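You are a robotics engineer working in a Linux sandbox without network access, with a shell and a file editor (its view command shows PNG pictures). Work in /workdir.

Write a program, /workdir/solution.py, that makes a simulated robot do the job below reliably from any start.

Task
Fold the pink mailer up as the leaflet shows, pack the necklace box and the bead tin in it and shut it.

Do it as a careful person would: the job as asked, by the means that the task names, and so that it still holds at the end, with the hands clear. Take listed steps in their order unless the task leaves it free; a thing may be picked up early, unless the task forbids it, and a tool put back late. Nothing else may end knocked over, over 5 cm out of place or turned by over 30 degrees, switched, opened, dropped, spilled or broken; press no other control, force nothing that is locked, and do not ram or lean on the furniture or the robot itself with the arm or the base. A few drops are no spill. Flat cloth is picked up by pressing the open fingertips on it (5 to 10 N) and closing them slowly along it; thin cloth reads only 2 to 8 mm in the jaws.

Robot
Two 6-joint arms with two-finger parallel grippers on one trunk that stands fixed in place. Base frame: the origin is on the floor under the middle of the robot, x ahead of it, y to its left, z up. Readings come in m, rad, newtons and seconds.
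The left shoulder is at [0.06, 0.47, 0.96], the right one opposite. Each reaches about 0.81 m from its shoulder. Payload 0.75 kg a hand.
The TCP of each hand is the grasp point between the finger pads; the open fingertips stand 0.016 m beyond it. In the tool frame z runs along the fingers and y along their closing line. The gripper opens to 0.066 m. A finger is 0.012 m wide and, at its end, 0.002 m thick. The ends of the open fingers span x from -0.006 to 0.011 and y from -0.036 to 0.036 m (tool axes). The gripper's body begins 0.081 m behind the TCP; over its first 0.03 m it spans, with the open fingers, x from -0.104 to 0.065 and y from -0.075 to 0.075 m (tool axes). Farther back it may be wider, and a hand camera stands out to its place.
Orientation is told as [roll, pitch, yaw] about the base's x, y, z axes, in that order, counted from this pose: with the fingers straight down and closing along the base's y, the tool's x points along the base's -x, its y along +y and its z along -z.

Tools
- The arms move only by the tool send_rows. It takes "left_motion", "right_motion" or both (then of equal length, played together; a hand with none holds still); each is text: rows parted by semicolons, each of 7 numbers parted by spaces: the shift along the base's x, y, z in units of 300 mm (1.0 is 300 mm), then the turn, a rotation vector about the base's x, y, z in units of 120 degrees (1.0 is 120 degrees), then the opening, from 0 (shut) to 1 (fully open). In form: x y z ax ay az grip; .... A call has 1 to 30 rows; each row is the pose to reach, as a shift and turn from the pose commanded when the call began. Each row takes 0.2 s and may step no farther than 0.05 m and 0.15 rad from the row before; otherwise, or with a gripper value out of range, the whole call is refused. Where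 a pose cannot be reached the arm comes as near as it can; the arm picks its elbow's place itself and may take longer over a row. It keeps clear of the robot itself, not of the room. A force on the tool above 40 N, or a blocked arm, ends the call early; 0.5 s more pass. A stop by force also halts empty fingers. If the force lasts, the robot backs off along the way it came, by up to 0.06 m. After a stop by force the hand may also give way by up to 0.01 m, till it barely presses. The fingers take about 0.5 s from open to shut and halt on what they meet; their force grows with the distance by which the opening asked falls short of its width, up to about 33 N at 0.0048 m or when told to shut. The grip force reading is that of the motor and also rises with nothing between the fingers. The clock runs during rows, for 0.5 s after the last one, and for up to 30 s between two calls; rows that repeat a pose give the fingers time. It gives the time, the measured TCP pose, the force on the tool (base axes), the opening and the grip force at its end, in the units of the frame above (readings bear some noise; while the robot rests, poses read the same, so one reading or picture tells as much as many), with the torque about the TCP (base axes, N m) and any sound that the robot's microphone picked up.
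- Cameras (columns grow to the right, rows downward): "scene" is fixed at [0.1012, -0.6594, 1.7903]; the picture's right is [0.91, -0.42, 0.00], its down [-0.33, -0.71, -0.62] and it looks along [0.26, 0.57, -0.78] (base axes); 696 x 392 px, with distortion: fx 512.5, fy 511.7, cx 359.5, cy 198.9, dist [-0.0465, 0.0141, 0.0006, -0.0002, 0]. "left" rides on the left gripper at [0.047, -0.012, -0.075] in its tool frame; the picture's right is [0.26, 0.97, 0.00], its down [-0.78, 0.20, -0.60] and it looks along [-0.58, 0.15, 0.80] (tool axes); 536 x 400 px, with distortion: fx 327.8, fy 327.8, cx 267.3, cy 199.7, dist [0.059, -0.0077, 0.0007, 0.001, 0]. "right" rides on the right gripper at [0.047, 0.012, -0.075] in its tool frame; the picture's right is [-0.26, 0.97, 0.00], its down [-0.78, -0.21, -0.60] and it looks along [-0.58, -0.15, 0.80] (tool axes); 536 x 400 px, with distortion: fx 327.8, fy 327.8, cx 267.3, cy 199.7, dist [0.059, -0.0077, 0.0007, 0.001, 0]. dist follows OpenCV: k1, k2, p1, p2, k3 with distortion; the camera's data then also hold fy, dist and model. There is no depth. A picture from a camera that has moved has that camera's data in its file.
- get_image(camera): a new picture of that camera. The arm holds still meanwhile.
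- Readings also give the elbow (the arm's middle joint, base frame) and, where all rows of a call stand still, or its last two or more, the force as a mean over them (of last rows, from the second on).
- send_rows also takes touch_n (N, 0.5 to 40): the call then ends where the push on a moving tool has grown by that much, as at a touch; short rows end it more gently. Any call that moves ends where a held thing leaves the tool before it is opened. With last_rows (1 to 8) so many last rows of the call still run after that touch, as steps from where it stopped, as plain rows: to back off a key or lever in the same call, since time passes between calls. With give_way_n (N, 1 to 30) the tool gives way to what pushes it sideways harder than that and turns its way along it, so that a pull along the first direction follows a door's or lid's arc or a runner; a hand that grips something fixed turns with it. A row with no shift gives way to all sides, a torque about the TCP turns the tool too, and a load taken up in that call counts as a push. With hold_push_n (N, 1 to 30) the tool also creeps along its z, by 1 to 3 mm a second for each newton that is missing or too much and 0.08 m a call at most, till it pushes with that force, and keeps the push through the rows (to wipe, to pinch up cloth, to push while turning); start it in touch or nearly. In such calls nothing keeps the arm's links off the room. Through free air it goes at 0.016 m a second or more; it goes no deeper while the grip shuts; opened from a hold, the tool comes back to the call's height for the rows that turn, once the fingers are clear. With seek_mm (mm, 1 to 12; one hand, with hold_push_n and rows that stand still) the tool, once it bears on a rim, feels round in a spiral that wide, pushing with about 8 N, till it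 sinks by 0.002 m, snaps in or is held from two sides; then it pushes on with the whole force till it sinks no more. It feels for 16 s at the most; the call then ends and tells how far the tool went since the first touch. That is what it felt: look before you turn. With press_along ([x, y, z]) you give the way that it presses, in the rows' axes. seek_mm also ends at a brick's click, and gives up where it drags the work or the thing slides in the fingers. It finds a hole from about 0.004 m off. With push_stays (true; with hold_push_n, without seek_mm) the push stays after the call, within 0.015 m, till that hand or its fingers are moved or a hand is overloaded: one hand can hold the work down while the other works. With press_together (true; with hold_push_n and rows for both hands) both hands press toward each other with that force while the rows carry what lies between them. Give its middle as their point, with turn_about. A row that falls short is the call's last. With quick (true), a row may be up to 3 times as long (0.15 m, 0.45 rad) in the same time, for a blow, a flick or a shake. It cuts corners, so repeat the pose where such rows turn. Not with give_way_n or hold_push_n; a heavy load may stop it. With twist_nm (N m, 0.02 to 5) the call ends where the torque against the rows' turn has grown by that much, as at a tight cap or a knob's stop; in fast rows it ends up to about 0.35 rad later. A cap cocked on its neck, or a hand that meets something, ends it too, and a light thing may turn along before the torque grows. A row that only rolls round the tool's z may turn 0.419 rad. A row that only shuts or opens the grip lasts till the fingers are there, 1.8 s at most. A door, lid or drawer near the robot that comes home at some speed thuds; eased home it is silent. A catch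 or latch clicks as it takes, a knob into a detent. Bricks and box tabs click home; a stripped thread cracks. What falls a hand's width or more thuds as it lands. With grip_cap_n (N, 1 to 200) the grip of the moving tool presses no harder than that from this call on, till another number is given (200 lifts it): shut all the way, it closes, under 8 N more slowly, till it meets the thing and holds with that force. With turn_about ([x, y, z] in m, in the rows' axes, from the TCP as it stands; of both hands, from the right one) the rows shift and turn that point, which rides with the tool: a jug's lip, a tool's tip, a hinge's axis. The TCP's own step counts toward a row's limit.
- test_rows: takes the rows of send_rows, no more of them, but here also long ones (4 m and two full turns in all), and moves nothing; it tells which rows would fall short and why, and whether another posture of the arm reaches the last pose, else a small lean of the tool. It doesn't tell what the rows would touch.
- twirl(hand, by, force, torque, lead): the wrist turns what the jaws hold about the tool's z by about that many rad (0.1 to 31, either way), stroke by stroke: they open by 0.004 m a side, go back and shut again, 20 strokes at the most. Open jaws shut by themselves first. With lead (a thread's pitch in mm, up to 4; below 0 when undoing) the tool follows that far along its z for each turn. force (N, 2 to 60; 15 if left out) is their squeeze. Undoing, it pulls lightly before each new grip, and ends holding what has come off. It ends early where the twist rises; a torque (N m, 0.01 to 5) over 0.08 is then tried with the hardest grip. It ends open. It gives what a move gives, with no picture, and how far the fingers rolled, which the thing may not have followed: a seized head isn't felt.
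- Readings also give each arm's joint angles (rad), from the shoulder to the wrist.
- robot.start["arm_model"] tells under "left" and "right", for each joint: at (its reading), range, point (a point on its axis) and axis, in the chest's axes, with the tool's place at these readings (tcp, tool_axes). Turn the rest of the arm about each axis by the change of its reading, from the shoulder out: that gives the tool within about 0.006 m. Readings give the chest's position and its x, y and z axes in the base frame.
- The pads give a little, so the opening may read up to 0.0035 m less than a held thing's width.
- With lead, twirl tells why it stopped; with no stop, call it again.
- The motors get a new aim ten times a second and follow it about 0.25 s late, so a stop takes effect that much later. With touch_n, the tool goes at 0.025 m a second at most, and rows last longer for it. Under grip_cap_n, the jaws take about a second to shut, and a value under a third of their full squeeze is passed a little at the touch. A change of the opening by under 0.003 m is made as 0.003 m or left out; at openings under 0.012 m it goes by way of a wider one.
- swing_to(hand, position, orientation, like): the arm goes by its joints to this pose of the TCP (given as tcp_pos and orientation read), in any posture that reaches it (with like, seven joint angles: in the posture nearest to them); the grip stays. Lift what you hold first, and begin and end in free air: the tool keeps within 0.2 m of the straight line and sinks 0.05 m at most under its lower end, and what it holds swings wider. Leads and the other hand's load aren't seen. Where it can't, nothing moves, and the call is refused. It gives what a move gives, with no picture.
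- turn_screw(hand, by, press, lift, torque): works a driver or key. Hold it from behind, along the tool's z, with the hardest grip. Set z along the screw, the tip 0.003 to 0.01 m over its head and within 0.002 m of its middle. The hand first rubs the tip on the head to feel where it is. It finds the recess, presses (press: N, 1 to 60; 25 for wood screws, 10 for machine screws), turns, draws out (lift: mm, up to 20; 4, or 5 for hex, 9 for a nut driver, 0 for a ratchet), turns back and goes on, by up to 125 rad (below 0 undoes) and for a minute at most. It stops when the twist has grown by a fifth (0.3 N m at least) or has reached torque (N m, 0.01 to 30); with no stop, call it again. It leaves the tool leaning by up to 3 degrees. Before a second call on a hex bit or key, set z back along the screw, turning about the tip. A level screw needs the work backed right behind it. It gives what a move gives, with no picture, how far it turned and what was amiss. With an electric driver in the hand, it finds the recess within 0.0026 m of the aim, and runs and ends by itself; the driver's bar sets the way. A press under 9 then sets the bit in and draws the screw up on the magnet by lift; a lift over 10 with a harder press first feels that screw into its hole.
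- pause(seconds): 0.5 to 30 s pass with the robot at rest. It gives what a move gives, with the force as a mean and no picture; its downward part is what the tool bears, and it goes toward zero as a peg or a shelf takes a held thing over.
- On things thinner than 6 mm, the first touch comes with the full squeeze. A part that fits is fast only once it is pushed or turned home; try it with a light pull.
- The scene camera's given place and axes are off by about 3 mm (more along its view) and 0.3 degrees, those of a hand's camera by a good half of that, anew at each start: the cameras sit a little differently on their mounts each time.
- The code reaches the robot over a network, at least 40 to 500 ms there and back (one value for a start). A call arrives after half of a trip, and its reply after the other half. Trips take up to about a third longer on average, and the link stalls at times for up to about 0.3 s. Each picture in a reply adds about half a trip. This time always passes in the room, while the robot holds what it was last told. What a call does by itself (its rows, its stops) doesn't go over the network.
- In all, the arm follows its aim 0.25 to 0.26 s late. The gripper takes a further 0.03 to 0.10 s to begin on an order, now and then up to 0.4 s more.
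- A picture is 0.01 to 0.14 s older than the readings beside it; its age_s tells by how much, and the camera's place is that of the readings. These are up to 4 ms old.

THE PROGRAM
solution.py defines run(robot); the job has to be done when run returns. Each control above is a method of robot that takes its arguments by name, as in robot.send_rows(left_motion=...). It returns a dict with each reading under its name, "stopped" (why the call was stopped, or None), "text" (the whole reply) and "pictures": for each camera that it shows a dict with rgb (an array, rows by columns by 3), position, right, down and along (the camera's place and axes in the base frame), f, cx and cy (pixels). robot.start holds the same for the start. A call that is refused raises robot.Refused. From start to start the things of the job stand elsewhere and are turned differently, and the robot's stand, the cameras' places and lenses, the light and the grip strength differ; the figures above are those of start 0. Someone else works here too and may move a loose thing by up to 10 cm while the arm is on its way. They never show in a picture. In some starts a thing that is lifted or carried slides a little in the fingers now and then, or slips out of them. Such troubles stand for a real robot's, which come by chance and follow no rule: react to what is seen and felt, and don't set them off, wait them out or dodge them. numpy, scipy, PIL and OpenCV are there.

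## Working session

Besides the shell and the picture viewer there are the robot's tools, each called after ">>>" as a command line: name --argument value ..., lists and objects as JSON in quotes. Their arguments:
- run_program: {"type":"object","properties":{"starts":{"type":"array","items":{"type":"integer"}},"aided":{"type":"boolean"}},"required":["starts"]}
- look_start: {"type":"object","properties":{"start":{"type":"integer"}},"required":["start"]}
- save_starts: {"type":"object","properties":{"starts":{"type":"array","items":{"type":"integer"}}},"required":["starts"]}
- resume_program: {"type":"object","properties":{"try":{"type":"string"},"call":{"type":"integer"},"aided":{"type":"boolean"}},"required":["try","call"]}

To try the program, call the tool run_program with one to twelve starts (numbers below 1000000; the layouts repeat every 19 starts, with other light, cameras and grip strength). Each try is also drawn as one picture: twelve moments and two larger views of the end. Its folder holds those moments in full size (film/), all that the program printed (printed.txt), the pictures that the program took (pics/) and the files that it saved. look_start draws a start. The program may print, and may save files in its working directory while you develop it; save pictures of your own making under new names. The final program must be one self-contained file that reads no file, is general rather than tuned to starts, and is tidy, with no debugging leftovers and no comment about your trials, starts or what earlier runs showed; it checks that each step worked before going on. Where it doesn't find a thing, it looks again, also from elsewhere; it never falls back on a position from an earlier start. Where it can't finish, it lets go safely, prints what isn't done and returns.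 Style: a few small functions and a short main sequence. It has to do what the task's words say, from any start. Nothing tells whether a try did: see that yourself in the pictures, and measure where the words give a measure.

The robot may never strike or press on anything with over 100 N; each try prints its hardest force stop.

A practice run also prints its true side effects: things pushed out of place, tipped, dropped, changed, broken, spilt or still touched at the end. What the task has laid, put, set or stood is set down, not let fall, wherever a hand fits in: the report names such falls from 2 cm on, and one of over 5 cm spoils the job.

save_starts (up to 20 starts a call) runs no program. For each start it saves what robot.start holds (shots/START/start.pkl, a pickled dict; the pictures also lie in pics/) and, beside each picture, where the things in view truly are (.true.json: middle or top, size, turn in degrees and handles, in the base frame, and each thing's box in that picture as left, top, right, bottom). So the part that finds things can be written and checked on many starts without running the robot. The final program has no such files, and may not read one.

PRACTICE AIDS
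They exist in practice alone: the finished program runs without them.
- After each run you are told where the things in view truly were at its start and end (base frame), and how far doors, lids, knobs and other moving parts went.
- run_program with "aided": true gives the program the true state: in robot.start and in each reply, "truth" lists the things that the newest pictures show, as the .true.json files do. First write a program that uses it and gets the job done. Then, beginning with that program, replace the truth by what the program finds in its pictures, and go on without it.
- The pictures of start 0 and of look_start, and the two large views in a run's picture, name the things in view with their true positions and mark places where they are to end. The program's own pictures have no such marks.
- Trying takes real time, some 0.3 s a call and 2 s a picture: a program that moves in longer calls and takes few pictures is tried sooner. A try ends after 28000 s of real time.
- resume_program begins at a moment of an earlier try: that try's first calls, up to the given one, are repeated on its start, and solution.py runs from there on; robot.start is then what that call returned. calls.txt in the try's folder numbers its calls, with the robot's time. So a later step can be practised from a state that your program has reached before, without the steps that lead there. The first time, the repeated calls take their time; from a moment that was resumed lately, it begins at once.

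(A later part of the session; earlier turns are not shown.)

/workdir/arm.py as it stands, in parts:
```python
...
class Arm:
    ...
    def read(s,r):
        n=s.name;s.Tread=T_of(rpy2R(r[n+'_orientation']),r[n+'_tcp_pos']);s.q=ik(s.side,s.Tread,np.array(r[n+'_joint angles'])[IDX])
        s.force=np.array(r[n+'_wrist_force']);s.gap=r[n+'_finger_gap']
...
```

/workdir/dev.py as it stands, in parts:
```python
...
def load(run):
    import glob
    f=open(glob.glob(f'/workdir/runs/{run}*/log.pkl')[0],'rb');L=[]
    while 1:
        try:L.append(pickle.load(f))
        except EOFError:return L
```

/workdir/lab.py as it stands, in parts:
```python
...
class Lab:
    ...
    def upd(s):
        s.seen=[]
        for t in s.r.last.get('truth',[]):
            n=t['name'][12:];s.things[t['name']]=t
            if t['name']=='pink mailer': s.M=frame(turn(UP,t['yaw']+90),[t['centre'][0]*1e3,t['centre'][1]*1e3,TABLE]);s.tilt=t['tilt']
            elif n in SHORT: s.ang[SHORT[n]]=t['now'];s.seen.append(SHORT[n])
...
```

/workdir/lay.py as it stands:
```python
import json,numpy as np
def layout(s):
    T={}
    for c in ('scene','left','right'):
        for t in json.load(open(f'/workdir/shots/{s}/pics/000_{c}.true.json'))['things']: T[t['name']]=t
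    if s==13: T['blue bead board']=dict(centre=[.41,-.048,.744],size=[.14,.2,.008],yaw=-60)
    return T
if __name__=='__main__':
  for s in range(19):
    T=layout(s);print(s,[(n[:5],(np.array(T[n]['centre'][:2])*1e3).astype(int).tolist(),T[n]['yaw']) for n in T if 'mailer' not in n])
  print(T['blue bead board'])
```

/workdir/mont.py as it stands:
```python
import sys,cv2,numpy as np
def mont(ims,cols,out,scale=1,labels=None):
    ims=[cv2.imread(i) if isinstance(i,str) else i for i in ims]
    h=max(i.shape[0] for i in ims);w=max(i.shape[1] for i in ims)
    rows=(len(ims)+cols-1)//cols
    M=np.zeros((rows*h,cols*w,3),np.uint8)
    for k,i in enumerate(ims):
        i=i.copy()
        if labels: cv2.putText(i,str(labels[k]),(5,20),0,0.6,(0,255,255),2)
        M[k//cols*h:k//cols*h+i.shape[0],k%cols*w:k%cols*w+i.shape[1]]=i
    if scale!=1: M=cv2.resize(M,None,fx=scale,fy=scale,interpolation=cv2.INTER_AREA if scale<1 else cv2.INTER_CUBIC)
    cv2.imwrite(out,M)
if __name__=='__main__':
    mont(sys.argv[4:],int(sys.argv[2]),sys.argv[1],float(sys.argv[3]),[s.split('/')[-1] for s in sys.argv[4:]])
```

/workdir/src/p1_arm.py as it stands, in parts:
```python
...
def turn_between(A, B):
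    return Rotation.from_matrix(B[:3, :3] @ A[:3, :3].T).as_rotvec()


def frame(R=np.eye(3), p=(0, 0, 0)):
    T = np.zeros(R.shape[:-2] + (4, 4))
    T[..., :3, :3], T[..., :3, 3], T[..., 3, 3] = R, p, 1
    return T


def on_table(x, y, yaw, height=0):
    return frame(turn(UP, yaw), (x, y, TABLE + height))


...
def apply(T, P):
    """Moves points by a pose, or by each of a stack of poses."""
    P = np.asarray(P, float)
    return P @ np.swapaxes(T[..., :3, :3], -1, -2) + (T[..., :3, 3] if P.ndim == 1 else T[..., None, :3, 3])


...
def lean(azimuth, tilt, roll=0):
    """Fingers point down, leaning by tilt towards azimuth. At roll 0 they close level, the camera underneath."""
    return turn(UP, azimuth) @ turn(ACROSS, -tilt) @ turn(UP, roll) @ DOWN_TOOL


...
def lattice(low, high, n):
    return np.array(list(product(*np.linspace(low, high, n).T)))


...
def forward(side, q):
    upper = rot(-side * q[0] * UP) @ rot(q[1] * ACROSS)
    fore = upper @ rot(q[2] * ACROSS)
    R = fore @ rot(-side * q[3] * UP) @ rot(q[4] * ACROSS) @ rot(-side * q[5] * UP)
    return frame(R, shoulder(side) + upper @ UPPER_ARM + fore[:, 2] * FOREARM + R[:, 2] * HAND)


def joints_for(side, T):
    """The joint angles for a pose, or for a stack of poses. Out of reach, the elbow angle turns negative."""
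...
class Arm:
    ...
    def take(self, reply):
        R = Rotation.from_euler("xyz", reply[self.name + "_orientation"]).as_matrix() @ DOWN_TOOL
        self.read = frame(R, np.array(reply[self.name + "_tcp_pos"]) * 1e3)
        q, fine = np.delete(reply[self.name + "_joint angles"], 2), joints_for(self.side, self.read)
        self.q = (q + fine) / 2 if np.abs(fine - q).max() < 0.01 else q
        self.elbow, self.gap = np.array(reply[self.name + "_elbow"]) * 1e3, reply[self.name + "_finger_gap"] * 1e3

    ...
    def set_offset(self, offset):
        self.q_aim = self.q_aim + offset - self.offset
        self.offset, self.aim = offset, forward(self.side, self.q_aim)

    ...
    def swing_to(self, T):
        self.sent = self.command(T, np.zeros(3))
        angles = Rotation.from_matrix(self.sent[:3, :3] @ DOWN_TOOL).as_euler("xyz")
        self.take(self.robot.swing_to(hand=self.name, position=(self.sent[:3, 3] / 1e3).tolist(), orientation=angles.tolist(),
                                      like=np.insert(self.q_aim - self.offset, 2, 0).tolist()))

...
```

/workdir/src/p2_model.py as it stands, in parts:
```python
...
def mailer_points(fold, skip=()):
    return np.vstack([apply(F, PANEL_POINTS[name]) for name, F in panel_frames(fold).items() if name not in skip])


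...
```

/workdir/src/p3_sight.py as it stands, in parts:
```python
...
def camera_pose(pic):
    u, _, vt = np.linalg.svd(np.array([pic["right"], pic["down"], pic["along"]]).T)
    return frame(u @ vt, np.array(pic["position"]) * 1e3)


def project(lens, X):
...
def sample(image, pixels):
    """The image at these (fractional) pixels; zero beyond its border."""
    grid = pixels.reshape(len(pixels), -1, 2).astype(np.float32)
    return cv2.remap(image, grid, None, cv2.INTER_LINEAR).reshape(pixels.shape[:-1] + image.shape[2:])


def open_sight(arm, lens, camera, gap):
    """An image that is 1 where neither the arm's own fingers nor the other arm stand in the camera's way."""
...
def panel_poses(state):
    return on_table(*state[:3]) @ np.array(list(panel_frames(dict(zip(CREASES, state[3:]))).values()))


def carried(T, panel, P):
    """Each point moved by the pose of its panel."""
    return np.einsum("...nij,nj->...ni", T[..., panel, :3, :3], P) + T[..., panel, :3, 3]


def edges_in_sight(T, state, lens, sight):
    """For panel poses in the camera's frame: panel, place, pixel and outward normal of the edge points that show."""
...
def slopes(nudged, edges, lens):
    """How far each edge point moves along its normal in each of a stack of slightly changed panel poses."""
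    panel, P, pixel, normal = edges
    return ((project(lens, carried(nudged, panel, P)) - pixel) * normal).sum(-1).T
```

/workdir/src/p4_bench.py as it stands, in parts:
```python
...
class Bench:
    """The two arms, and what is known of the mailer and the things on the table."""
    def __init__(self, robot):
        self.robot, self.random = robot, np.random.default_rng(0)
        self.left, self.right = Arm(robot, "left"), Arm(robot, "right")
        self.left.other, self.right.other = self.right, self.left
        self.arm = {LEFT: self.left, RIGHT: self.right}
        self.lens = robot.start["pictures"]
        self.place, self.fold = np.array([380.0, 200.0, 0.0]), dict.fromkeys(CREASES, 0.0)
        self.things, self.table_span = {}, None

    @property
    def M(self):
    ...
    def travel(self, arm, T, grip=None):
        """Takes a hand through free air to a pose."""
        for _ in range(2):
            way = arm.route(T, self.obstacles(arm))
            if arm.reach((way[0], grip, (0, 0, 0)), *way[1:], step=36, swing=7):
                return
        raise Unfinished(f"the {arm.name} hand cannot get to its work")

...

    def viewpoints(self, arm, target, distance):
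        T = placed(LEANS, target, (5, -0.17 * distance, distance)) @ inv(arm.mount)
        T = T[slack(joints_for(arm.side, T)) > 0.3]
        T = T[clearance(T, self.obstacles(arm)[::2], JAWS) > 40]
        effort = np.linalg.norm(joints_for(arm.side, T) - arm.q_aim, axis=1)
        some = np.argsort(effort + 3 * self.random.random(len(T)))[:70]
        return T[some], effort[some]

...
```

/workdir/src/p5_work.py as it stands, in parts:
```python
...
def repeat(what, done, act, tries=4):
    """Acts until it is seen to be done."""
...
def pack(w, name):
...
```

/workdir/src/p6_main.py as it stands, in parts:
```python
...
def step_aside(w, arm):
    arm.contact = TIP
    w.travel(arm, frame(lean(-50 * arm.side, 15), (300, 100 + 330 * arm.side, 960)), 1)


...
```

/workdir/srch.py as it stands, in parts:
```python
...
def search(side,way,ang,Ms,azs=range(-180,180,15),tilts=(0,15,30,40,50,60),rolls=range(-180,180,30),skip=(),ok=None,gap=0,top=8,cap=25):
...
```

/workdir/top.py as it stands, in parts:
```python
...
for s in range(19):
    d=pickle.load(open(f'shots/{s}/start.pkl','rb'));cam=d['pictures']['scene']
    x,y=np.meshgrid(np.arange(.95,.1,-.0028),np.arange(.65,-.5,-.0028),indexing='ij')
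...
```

```bash
cd /workdir/src && cat >> p3_sight.py <<'E'


class View:
    """A picture from a hand camera, with what is needed to lay models over it."""

    def __init__(self, arm):
        self.arm, self.lens = arm, arm.robot.get_image(camera=arm.name)["pictures"][arm.name]
        self.q = joints_for(arm.side, camera_pose(self.lens) @ inv(arm.mount))
        self.sight = open_sight(arm, self.lens, forward(arm.side, self.q + arm.offset) @ arm.mount, arm.gap)
        self.prepare()

    def prepare(self):
        rgb = cv2.GaussianBlur(self.lens["rgb"].astype(np.float32), (0, 0), 0.7)
        r, g, b = np.moveaxis(np.log(rgb + 14), -1, 0)
        glare = np.clip((262 - rgb[..., 1]) / 90, 0.15, 1)
        self.pink = np.clip(np.minimum(r + b - 2 * g, 2.5 * (r - g)) / glare / 0.3, 0, 1).astype(np.float32)
        self.tones = np.dstack([(r + b - 2 * g) / glare, (r + g + b) / 3]).astype(np.float32)
        self.odds = cv2.resize((2 * self.pink - 1) * self.sight, None, fx=0.25, fy=0.25, interpolation=cv2.INTER_AREA)

    def eye(self, trim, wobble):
        """From the base frame into the camera's, given the arm's trim and this one picture's own error."""
        return inv(forward(self.arm.side, self.q + trim[:6]) @ self.arm.mount @ frame(rot(wobble[3:]), trim[6:] + wobble[:3]))

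    def cover(self, corners):
        """For each set of panel corners in the camera's frame: how much more pink than other they would cover."""
        scores, mask = [], np.zeros(self.odds.shape, np.uint8)
        for pixels in np.rint(project(self.lens, corners) * 4 - 6).astype(np.int32):
            mask[:] = 0
            for a, b in zip(CORNER_SPLIT, CORNER_SPLIT[1:]):
                cv2.fillConvexPoly(mask, pixels[a:b], 1, shift=4)
            scores.append(float((self.odds * mask).sum()))
        return np.array(scores)

    def contrast(self, pixel, normal, along):
        """How much it looks like the card's edge at these distances along the normals."""
        at = pixel[:, None] + normal[:, None] * along[:, None]
        step = normal[:, None] * 1.2
        d = sample(self.tones, at - step) - sample(self.tones, at + step)
        strength = np.hypot(np.maximum(d[..., 0], 0), d[..., 1])
        return strength * sample(self.pink, at - 2.5 * step) * (sample(self.sight, at) > 0.99)

    def edge_offsets(self, edges, span):
        """How far along its normal each edge point finds an edge in the picture, and how clearly."""
        along = np.arange(-span - 1, span + 1.1, 0.5)
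        strength = self.contrast(*edges[2:], along)
        a, b, c = strength[:, :-2], strength[:, 1:-1], strength[:, 2:]
        merit = np.tanh(b / 0.2) * ((b >= a) & (b > c)) * (1 - 0.5 * (along[1:-1] / span) ** 2)
        i, k = np.arange(len(b)), merit.argmax(1)
        a, b, c = a[i, k], b[i, k], c[i, k]
        return along[k + 1] + 0.25 * np.clip((c - a) / (2 * b - a - c + 1e-6), -1, 1), np.clip(merit[i, k], 0, 1) ** 2


CORNERS = [np.insert(cv2.convexHull(np.array(outline, np.float32))[:, 0], 2, CARD / 2, 1) for _, _, outline in PANELS.values()]
CORNER_SPLIT = np.cumsum([0] + [len(c) for c in CORNERS])
CORNER_PANEL, CORNERS = np.repeat(np.arange(len(CORNERS)), np.diff(CORNER_SPLIT)), np.vstack(CORNERS)
STATE = 3 + len(CREASES)
TRIM_SPREAD = np.array([0.02, 0.012, 0.02, 0.05, 0.05, 0.05, 1.5, 1.5, 2.0])  # joint offsets, camera on its mount
WOBBLE_SPREAD = np.array([0.8, 0.8, 0.8, 0.004, 0.004, 0.004])


class Fit:
    """The unknowns of some views: the mailer's state, the trim of both arms, and each picture's wobble."""

    def __init__(self, views, state, spread, trim, trim_cov):
        self.views, self.prior = views, np.r_[state, trim, np.zeros(6 * len(views))]
        self.x = self.prior.copy()
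        self.known = np.diag(np.r_[spread, TRIM_SPREAD, TRIM_SPREAD, np.tile(WOBBLE_SPREAD, len(views))] ** -2.0)
        self.known[STATE:STATE + 18, STATE:STATE + 18] = inv(trim_cov)
        self.cov = inv(self.known)

    def own(self, k):
        """Which unknowns place the camera of view k."""
        return np.r_[STATE + 9 * (self.views[k].arm.side < 0) + np.arange(9), STATE + 18 + 6 * k + np.arange(6)]

    def eye(self, k, x):
        return self.views[k].eye(*np.split(x[self.own(k)], [9]))

    def cover(self, places, which):
        corners = carried(panel_poses(np.r_[0, 0, 0, self.x[3:STATE]]), CORNER_PANEL, CORNERS) - TABLE * UP
        P = apply(np.array([on_table(*place) for place in places]), corners)
        return sum(self.views[k].cover(apply(self.eye(k, self.x), P)) for k in which)

    def best_place(self, which, step, wide=1):
        """Where the mailer best covers the pink of these views, by ever finer search."""
        place = self.x[:3]
        while step > 1.5:
            places = place + lattice([-wide] * 3, [wide] * 3, 2 * wide + 1) * (step, step, step / 3)
            place, step, wide = places[self.cover(places, which).argmax()], step * 0.7, 1
        return place

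    def align_views(self):
        """Puts each camera's yet unknown error into its wobble, so that all views agree on the mailer's place."""
        for k in range(len(self.views)):
            eye = self.eye(k, self.x)
            D = eye @ on_table(*self.x[:3]) @ inv(on_table(*self.best_place([k], 25, 2))) @ inv(eye)
            self.x[self.own(k)[9:]] = np.r_[D[:3, 3], turn_between(np.eye(4), D)]

    def refine(self, spans):
        """Draws the model's edges onto those of the pictures."""
        steps = np.sqrt(1 / np.diag(self.known)).clip(0, 1) * 0.05
        for span in spans:
            nudged = self.x + np.diag(steps)
            poses, moved = panel_poses(self.x), np.array([panel_poses(x) for x in nudged[:STATE]])
            rows = []
            for k, view in enumerate(self.views):
                eye, own = self.eye(k, self.x), self.own(k)
                edges = edges_in_sight(eye @ poses, self.x[:STATE], view.lens, view.sight)
                if len(edges[0]):
                    J = np.zeros((len(edges[0]), len(self.x)))
                    J[:, :STATE] = slopes(eye @ moved, edges, view.lens)
                    J[:, own] = slopes(np.array([self.eye(k, nudged[i]) @ poses for i in own]), edges, view.lens)
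                    rows.append((J / steps, *view.edge_offsets(edges, span), edges[0]))
            if not rows:
                return
            J, miss, clear, self.panels = map(np.concatenate, zip(*rows))
            change = np.zeros(len(self.x))
            for scale in span * np.array([0.8, 0.5, 0.4, 0.4]):
                self.agree = clear / (1 + ((miss - J @ change) / scale) ** 2) ** 2
                weighted = J.T * self.agree / (1.5 * scale) ** 2
                self.cov = inv(weighted @ J + self.known)
                change = self.cov @ (weighted @ miss + self.known @ (self.prior - self.x))
            self.x += change
E
cat >> p4_bench.py <<'E'

    def measure(self, views, names=(), rough=False):
        spread = np.r_[60, 60, 20, [20 if name in names else 3 if any(self.fold.values()) else 0.1 for name in CREASES]]
        fit = Fit(views, self.state, spread, self.trim, self.trim_cov)
        fit.x[:3] = fit.best_place(range(len(views)), 25, 5)
        if rough:
            fit.align_views()
        fit.refine((20, 14, 10, 7, 5, 4, 3, 3) if rough else (10, 7, 5, 4, 3, 3))
        self.adopt(fit)

    def adopt(self, fit):
        self.place, self.fold = fit.x[:3], dict(zip(CREASES, fit.x[3:]))
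        self.trim = fit.x[STATE:STATE + 18]
        self.trim_cov = fit.cov[STATE:STATE + 18, STATE:STATE + 18] + np.diag(np.tile(TRIM_SPREAD, 2) / 60) ** 2
        self.left.set_offset(self.trim[:6])
        self.right.set_offset(self.trim[9:15])


def survey(w):
    """Finds the blank, learns from it where the hands truly are, and finds the things to pack."""
    w.right.swing_to(frame(lean(40, 10), (310, -200, 1030)))
    w.left.swing_to(frame(lean(0, -15), (330, 220, 1030)))
    w.measure([View(w.left)], rough=True)
    views = []
    for arm in (w.left, w.right):
        for azimuth, tilt, roll in ((0, 5, 0), (-90, 30, 90), (-90, 30, -90), (-90, 35, 0), (-30, 25, 180)):
            T = w.viewpoints(arm, apply(w.M, (30, 60 * arm.side, 0)), 290, None)[0]
            wish = lean(azimuth * arm.side, tilt, roll)
            w.travel(arm, T[np.einsum("nij,ij->n", T[:, :3, :3], wish).argmax()], 1)
            views.append(View(arm))
        if arm is w.left:
            step_aside(w, arm)
    w.measure(views, rough=True)
    reach = apply(w.M, mailer_points(w.fold))[:, 0]
    w.table_span = reach.min() + 15, reach.max() + 10
    for name in (BOARD, BOX, TIN):
        w.find(name)
E
python - <<'E'
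s=open('p4_bench.py').read()
s=s.replace("""        self.things, self.table_span = {}, None
""","""        self.things, self.table_span = {}, None
        self.trim, self.trim_cov = np.zeros(18), np.diag(np.tile(TRIM_SPREAD, 2) ** 2)
""").replace("def viewpoints(self, arm, target, distance):","def viewpoints(self, arm, target, distance, count=70):").replace("[:70]","[:count]")
open('p4_bench.py','w').write(s)
E
cat > ../build.sh <<'E'
cd /workdir; cat src/p*.py > main.py
E
cd ..; sh build.sh; df -h . | tail -1; cat > t.py <<'E'
from main import *
import pickle,time
from lay import layout
from mont import mont
np.set_printoptions(precision=1,suppress=True,linewidth=200)
class Rb:
    def __init__(s,d): s.start=d
    def get_image(s,camera): return s.start
ims=[];pk=[]
for s in range(19):
    d=pickle.load(open(f'shots/{s}/start.pkl','rb'));w=Bench(Rb(d));t=time.time();v=View(w.left);w.measure([v],rough=True);m=layout(s)['pink mailer']
    print(s,w.place,np.array([*np.array(m['centre'][:2])*1e3,m['yaw']+90]),np.degrees(w.trim[:6]),round(time.time()-t,1))
    im=d['pictures']['left']['rgb'][...,::-1].copy();e=edges_in_sight(v.eye(w.trim[:9],np.zeros(6))@panel_poses(w.state),w.state,v.lens,v.sight)
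    im[v.sight<.5]//=2
    for p in e[2]: cv2.circle(im,(int(p[0]),int(p[1])),1,(0,255,0),-1)
    ims.append(im);pk.append(cv2.cvtColor((v.pink*255).astype('u1'),cv2.COLOR_GRAY2BGR))
mont(ims,5,'v/a.png',.72);mont(pk,5,'v/b.png',.5)
E
python t.py
```

```text
/dev/vda        252G  2.2G   79G   3% /Traceback (most recent call last):
  File "/workdir/t.py", line 11, in <module>
    d=pickle.load(open(f'shots/{s}/start.pkl','rb'));w=Bench(Rb(d));t=time.time();v=View(w.left);w.measure([v],rough=True);m=layout(s)['pink mailer']
                                                                                                 ~~~~~~~~~^^^^^^^^^^^^^^^^
  File "/workdir/main.py", line 741, in measure
    fit.refine((20, 14, 10, 7, 5, 4, 3, 3) if rough else (10, 7, 5, 4, 3, 3))
    ~~~~~~~~~~^^^^^^^^^^^^^^^^^^^^^^^^^^^^^^^^^^^^^^^^^^^^^^^^^^^^^^^^^^^^^^^
  File "/workdir/main.py", line 641, in refine
    J[:, :STATE] = slopes(eye @ moved, edges, view.lens)
                   ~~~~~~^^^^^^^^^^^^^^^^^^^^^^^^^^^^^^^
  File "/workdir/main.py", line 531, in slopes
    return ((project(lens, carried(nudged, panel, P)) - pixel) * normal).sum(-1).T
                           ~~~~~~~^^^^^^^^^^^^^^^^^^
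  File "/workdir/main.py", line 505, in carried
    return np.einsum("...nij,nj->...ni", T[..., panel, :3, :3], P) + T[..., panel, :3, 3]
           ~~~~~~~~~~~~~~~~~~~~~~~~~~~~~~~~~~~~~~~~~~~~~~~~~~~~~~~~^~~~~~~~~~~~~~~~~~~~~~
ValueError: operands could not be broadcast together with shapes (19,102,3) (102,19,3) 
```

View /workdir/v/a.png

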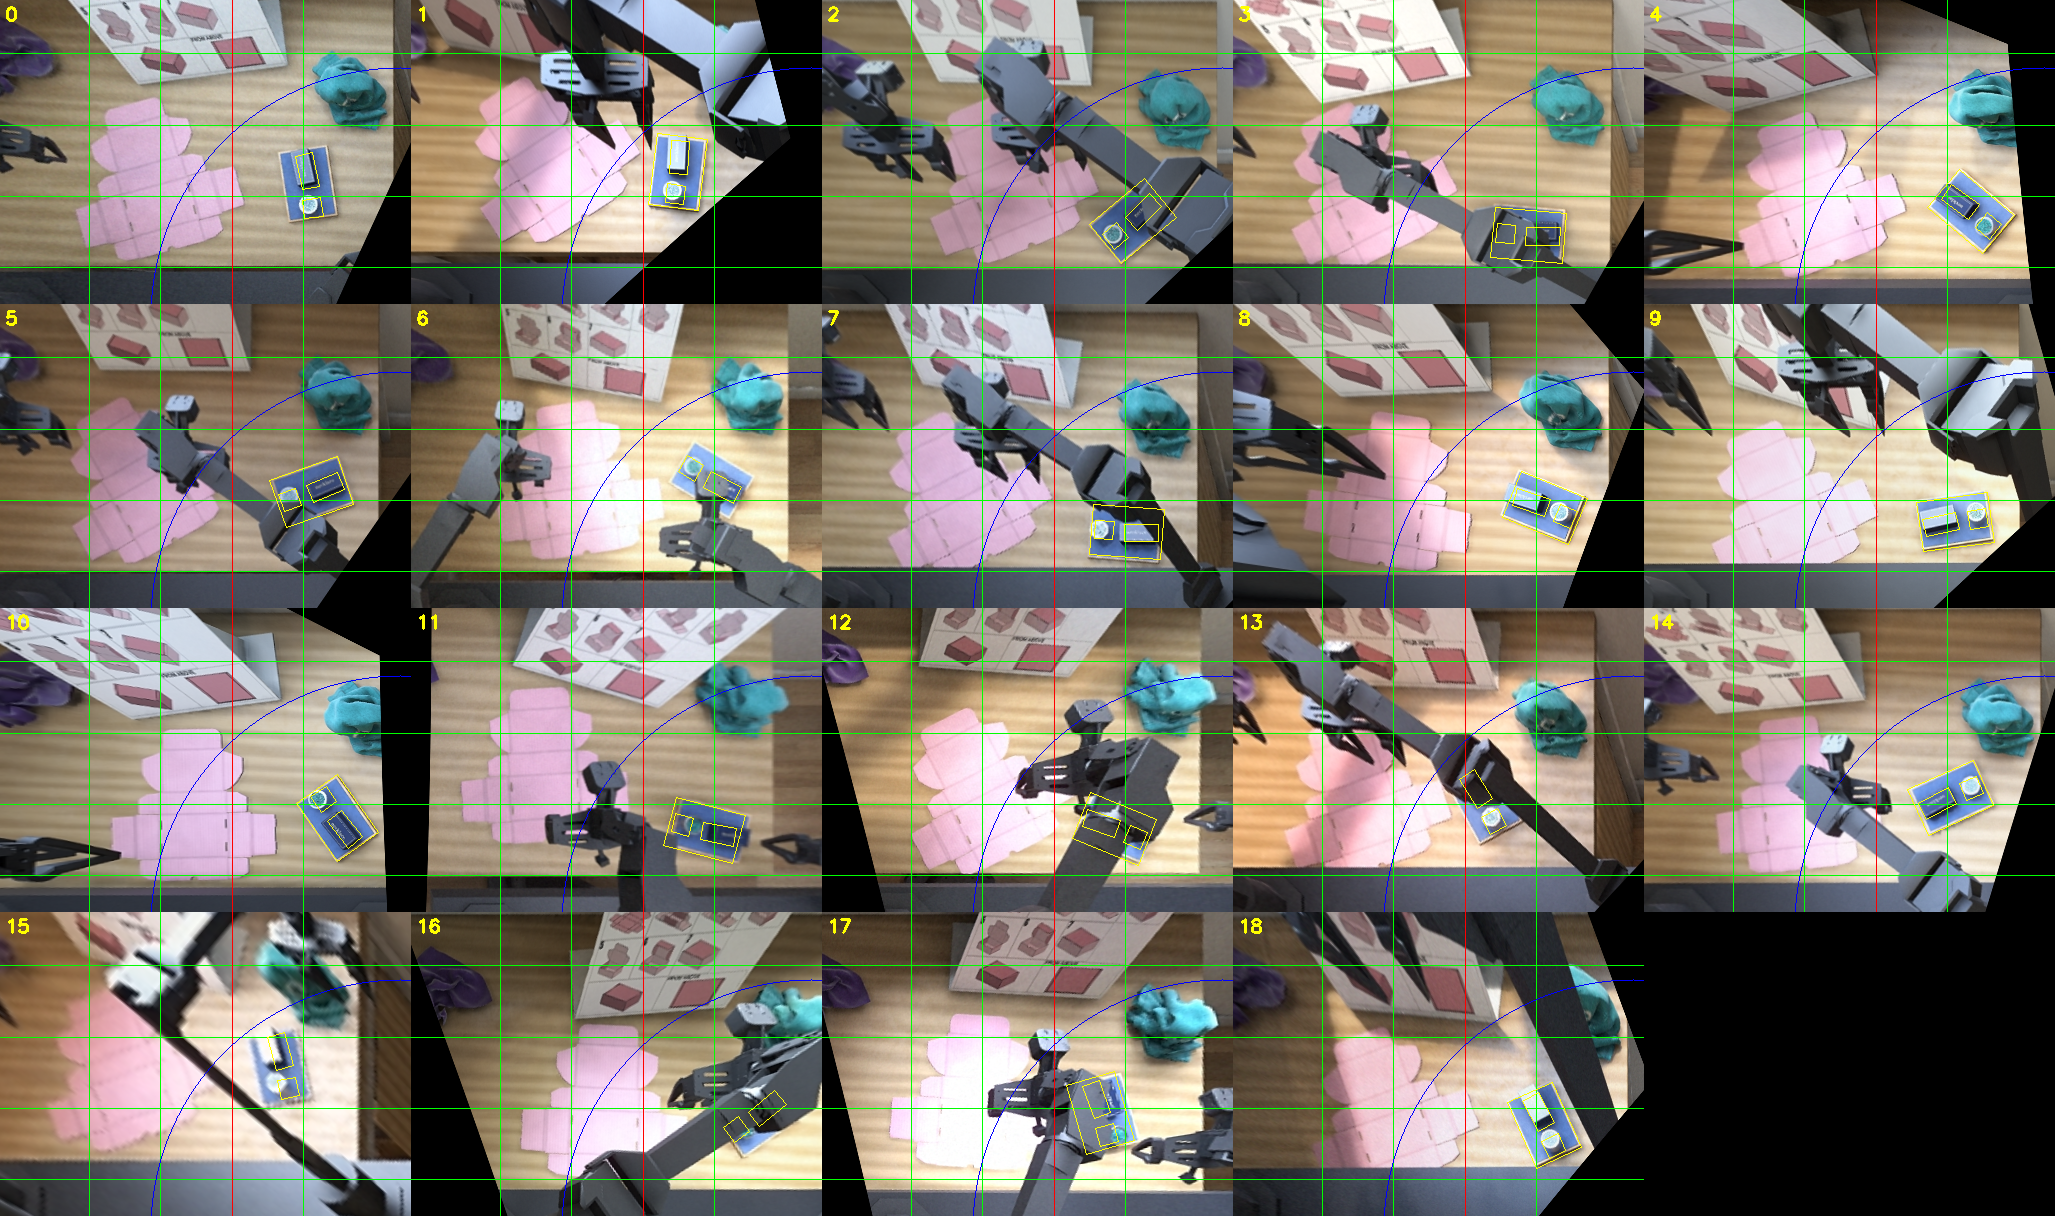

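View /workdir/v/b.png

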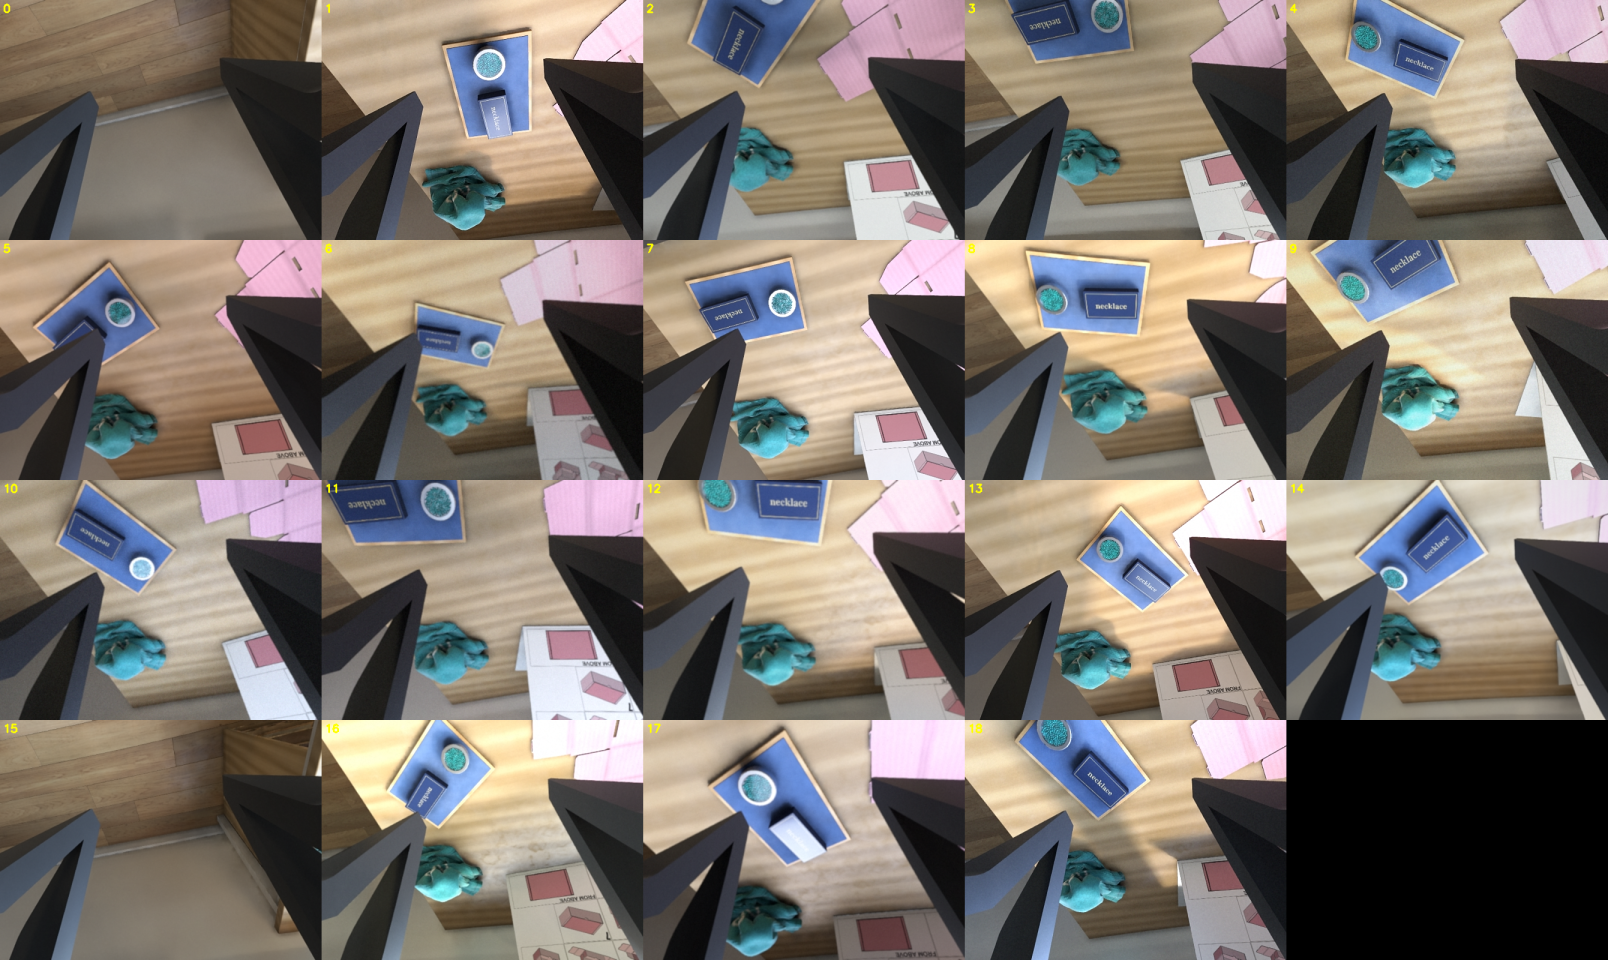

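```bash
cd /workdir; python - <<'E'
s=open('src/p3_sight.py').read()
s=s.replace("""    return np.einsum("...nij,nj->...ni", T[..., panel, :3, :3], P) + T[..., panel, :3, 3]""","""    T = np.take(T, panel, -3)
    return (T[..., :3, :3] * P[:, None]).sum(-1) + T[..., :3, 3]""")
open('src/p3_sight.py','w').write(s)
E
sh build.sh; python t.py
```

```text
0 [380.5 197.8  20.4] [366. 199.  15.] [ 0.1  0.1  0.2 -3.3 -2.2 -0.3] 0.3
1 [442.5 235.1  30.8] [449. 229.  33.] [ 0.3  0.1  0.3 -4.2 -0.5 -0.8] 0.3
2 [371.  101.9  22.4] [378. 106.  23.] [-0.1 -0.1  0.1  3.4  1.5 -0.4] 0.3
3 [351.2 243.4  24.5] [347. 247.  27.] [ 0.1  0.3  0.5  1.  -2.3 -0.5] 0.3
4 [325.9 156.   24.6] [329. 156.  21.] [-0.1 -0.  -0.1  1.8 -1.5 -0.6] 0.3
5 [396.4 235.1  28.1] [392. 225.  30.] [ 0.2  0.1  0.1 -3.5 -1.4 -0.5] 0.3
6 [376.3 176.   11.3] [372. 179.   9.] [-0.   0.   0.1 -2.4  0.9 -0.2] 0.3
7 [361.5 229.2  30.1] [361. 230.  28.] [ 0.1  0.2  0.3 -0.9 -0.1 -0.5] 0.3
8 [332.7 207.3  -6.5] [336. 216.  -8.] [-0.1  0.   0.  -0.9  1.7  0.4] 0.3
9 [318.3 219.7  23.6] [315. 224.  23.] [ 0.   0.2  0.3  2.3 -1.3 -0.7] 0.3
10 [314.3 104.7  -3.9] [315. 112.   1.] [-0.3  0.2  0.4  2.1  0.5  0. ] 0.3
11 [413.2 274.9   0.7] [421. 281.   3.] [ 0.2  0.   0.1  0.7  0.2 -0.2] 0.3
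12 [366.6 177.4  24.5] [364. 176.  27.] [ 0.   0.1  0.2  0.3 -1.1 -0.5] 0.3
13 [347.5 271.3  19.1] [346. 279.  18.] [ 0.2  0.2  0.2  2.4 -0.8 -0.2] 0.3
14 [354.8 219.7   7.2] [342. 220.   6.] [ 0.  -0.1 -0.4 -1.  -2.  -0. ] 0.3
15 [430.7 260.4  18. ] [445. 271.  21.] [ 0.3  0.2  0.4  2.1  2.1 -0.5] 0.3
16 [337.  118.1  -4.4] [334. 113.  -3.] [-0.3  0.   0.1 -1.8  0.9  0. ] 0.3
17 [373.7 230.7  -0.9] [361. 235.  -4.] [ 0.  -0.1 -0.3  1.7 -3.2  0. ] 0.3
18 [316.1 191.5  19.7] [323. 196.  20.] [-0.1 -0.1 -0.1  1.5  1.7 -0.5] 0.2
```

```bash
cd /workdir; python - <<'E'
import cv2,numpy as np
a=cv2.imread('v/a.png');b=cv2.imread('v/b.png');b=cv2.resize(b,a.shape[1::-1])
h=a.shape[0]//4
cv2.imwrite('v/c.png',cv2.resize(np.vstack([a[h:2*h],b[h:2*h],a[3*h:],b[3*h:]]),None,fx=.8,fy=.8,interpolation=cv2.INTER_AREA))
E
```

```text
(no output)
```

View /workdir/v/c.png

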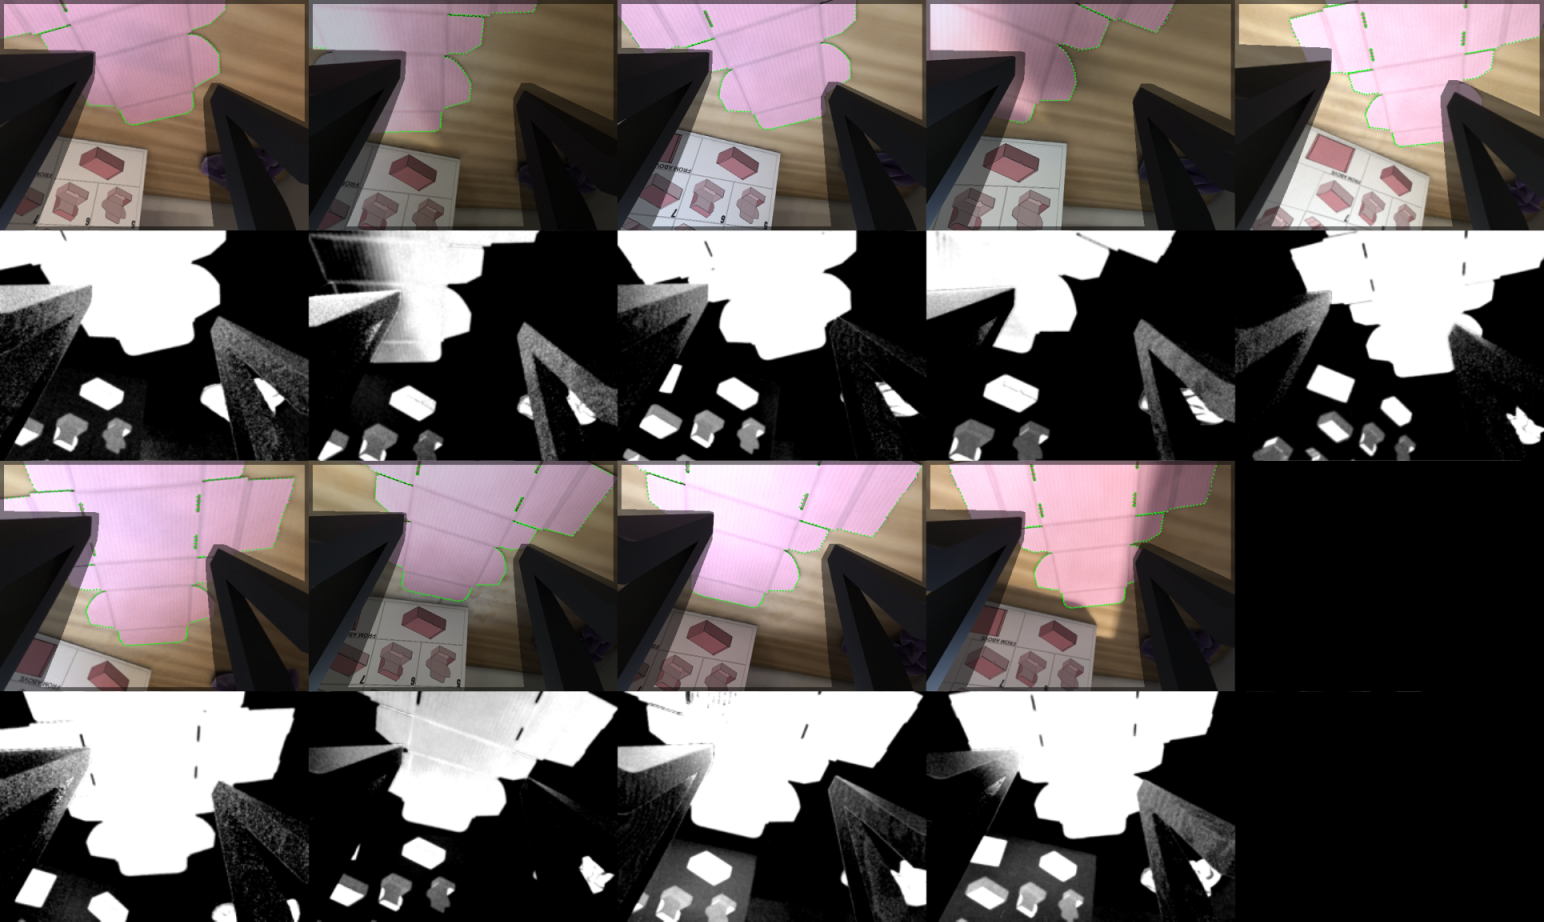

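```bash
cd /workdir; ls; wc src/*
```

```text
__pycache__
arm.py
build.sh
card.py
core.py
crop.py
dev.py
ex.py
flatfit.py
kin.py
lab.py
lay.py
main.py
mont.py
old
ops.py
pics
pics.py
plan.py
rect.py
runs
shots
show.sh
solution.py
src
srch.py
st
start0
t.py
t2.py
t3.py
top.py
v
  340  2028 14878 src/p1_arm.py
   93   529  3852 src/p2_model.py
  221  1536 11620 src/p3_sight.py
  117   615  5626 src/p4_bench.py
  540  3026 23474 src/p5_work.py
   76   206  2000 src/p6_main.py
 1387  7940 61450 total
```

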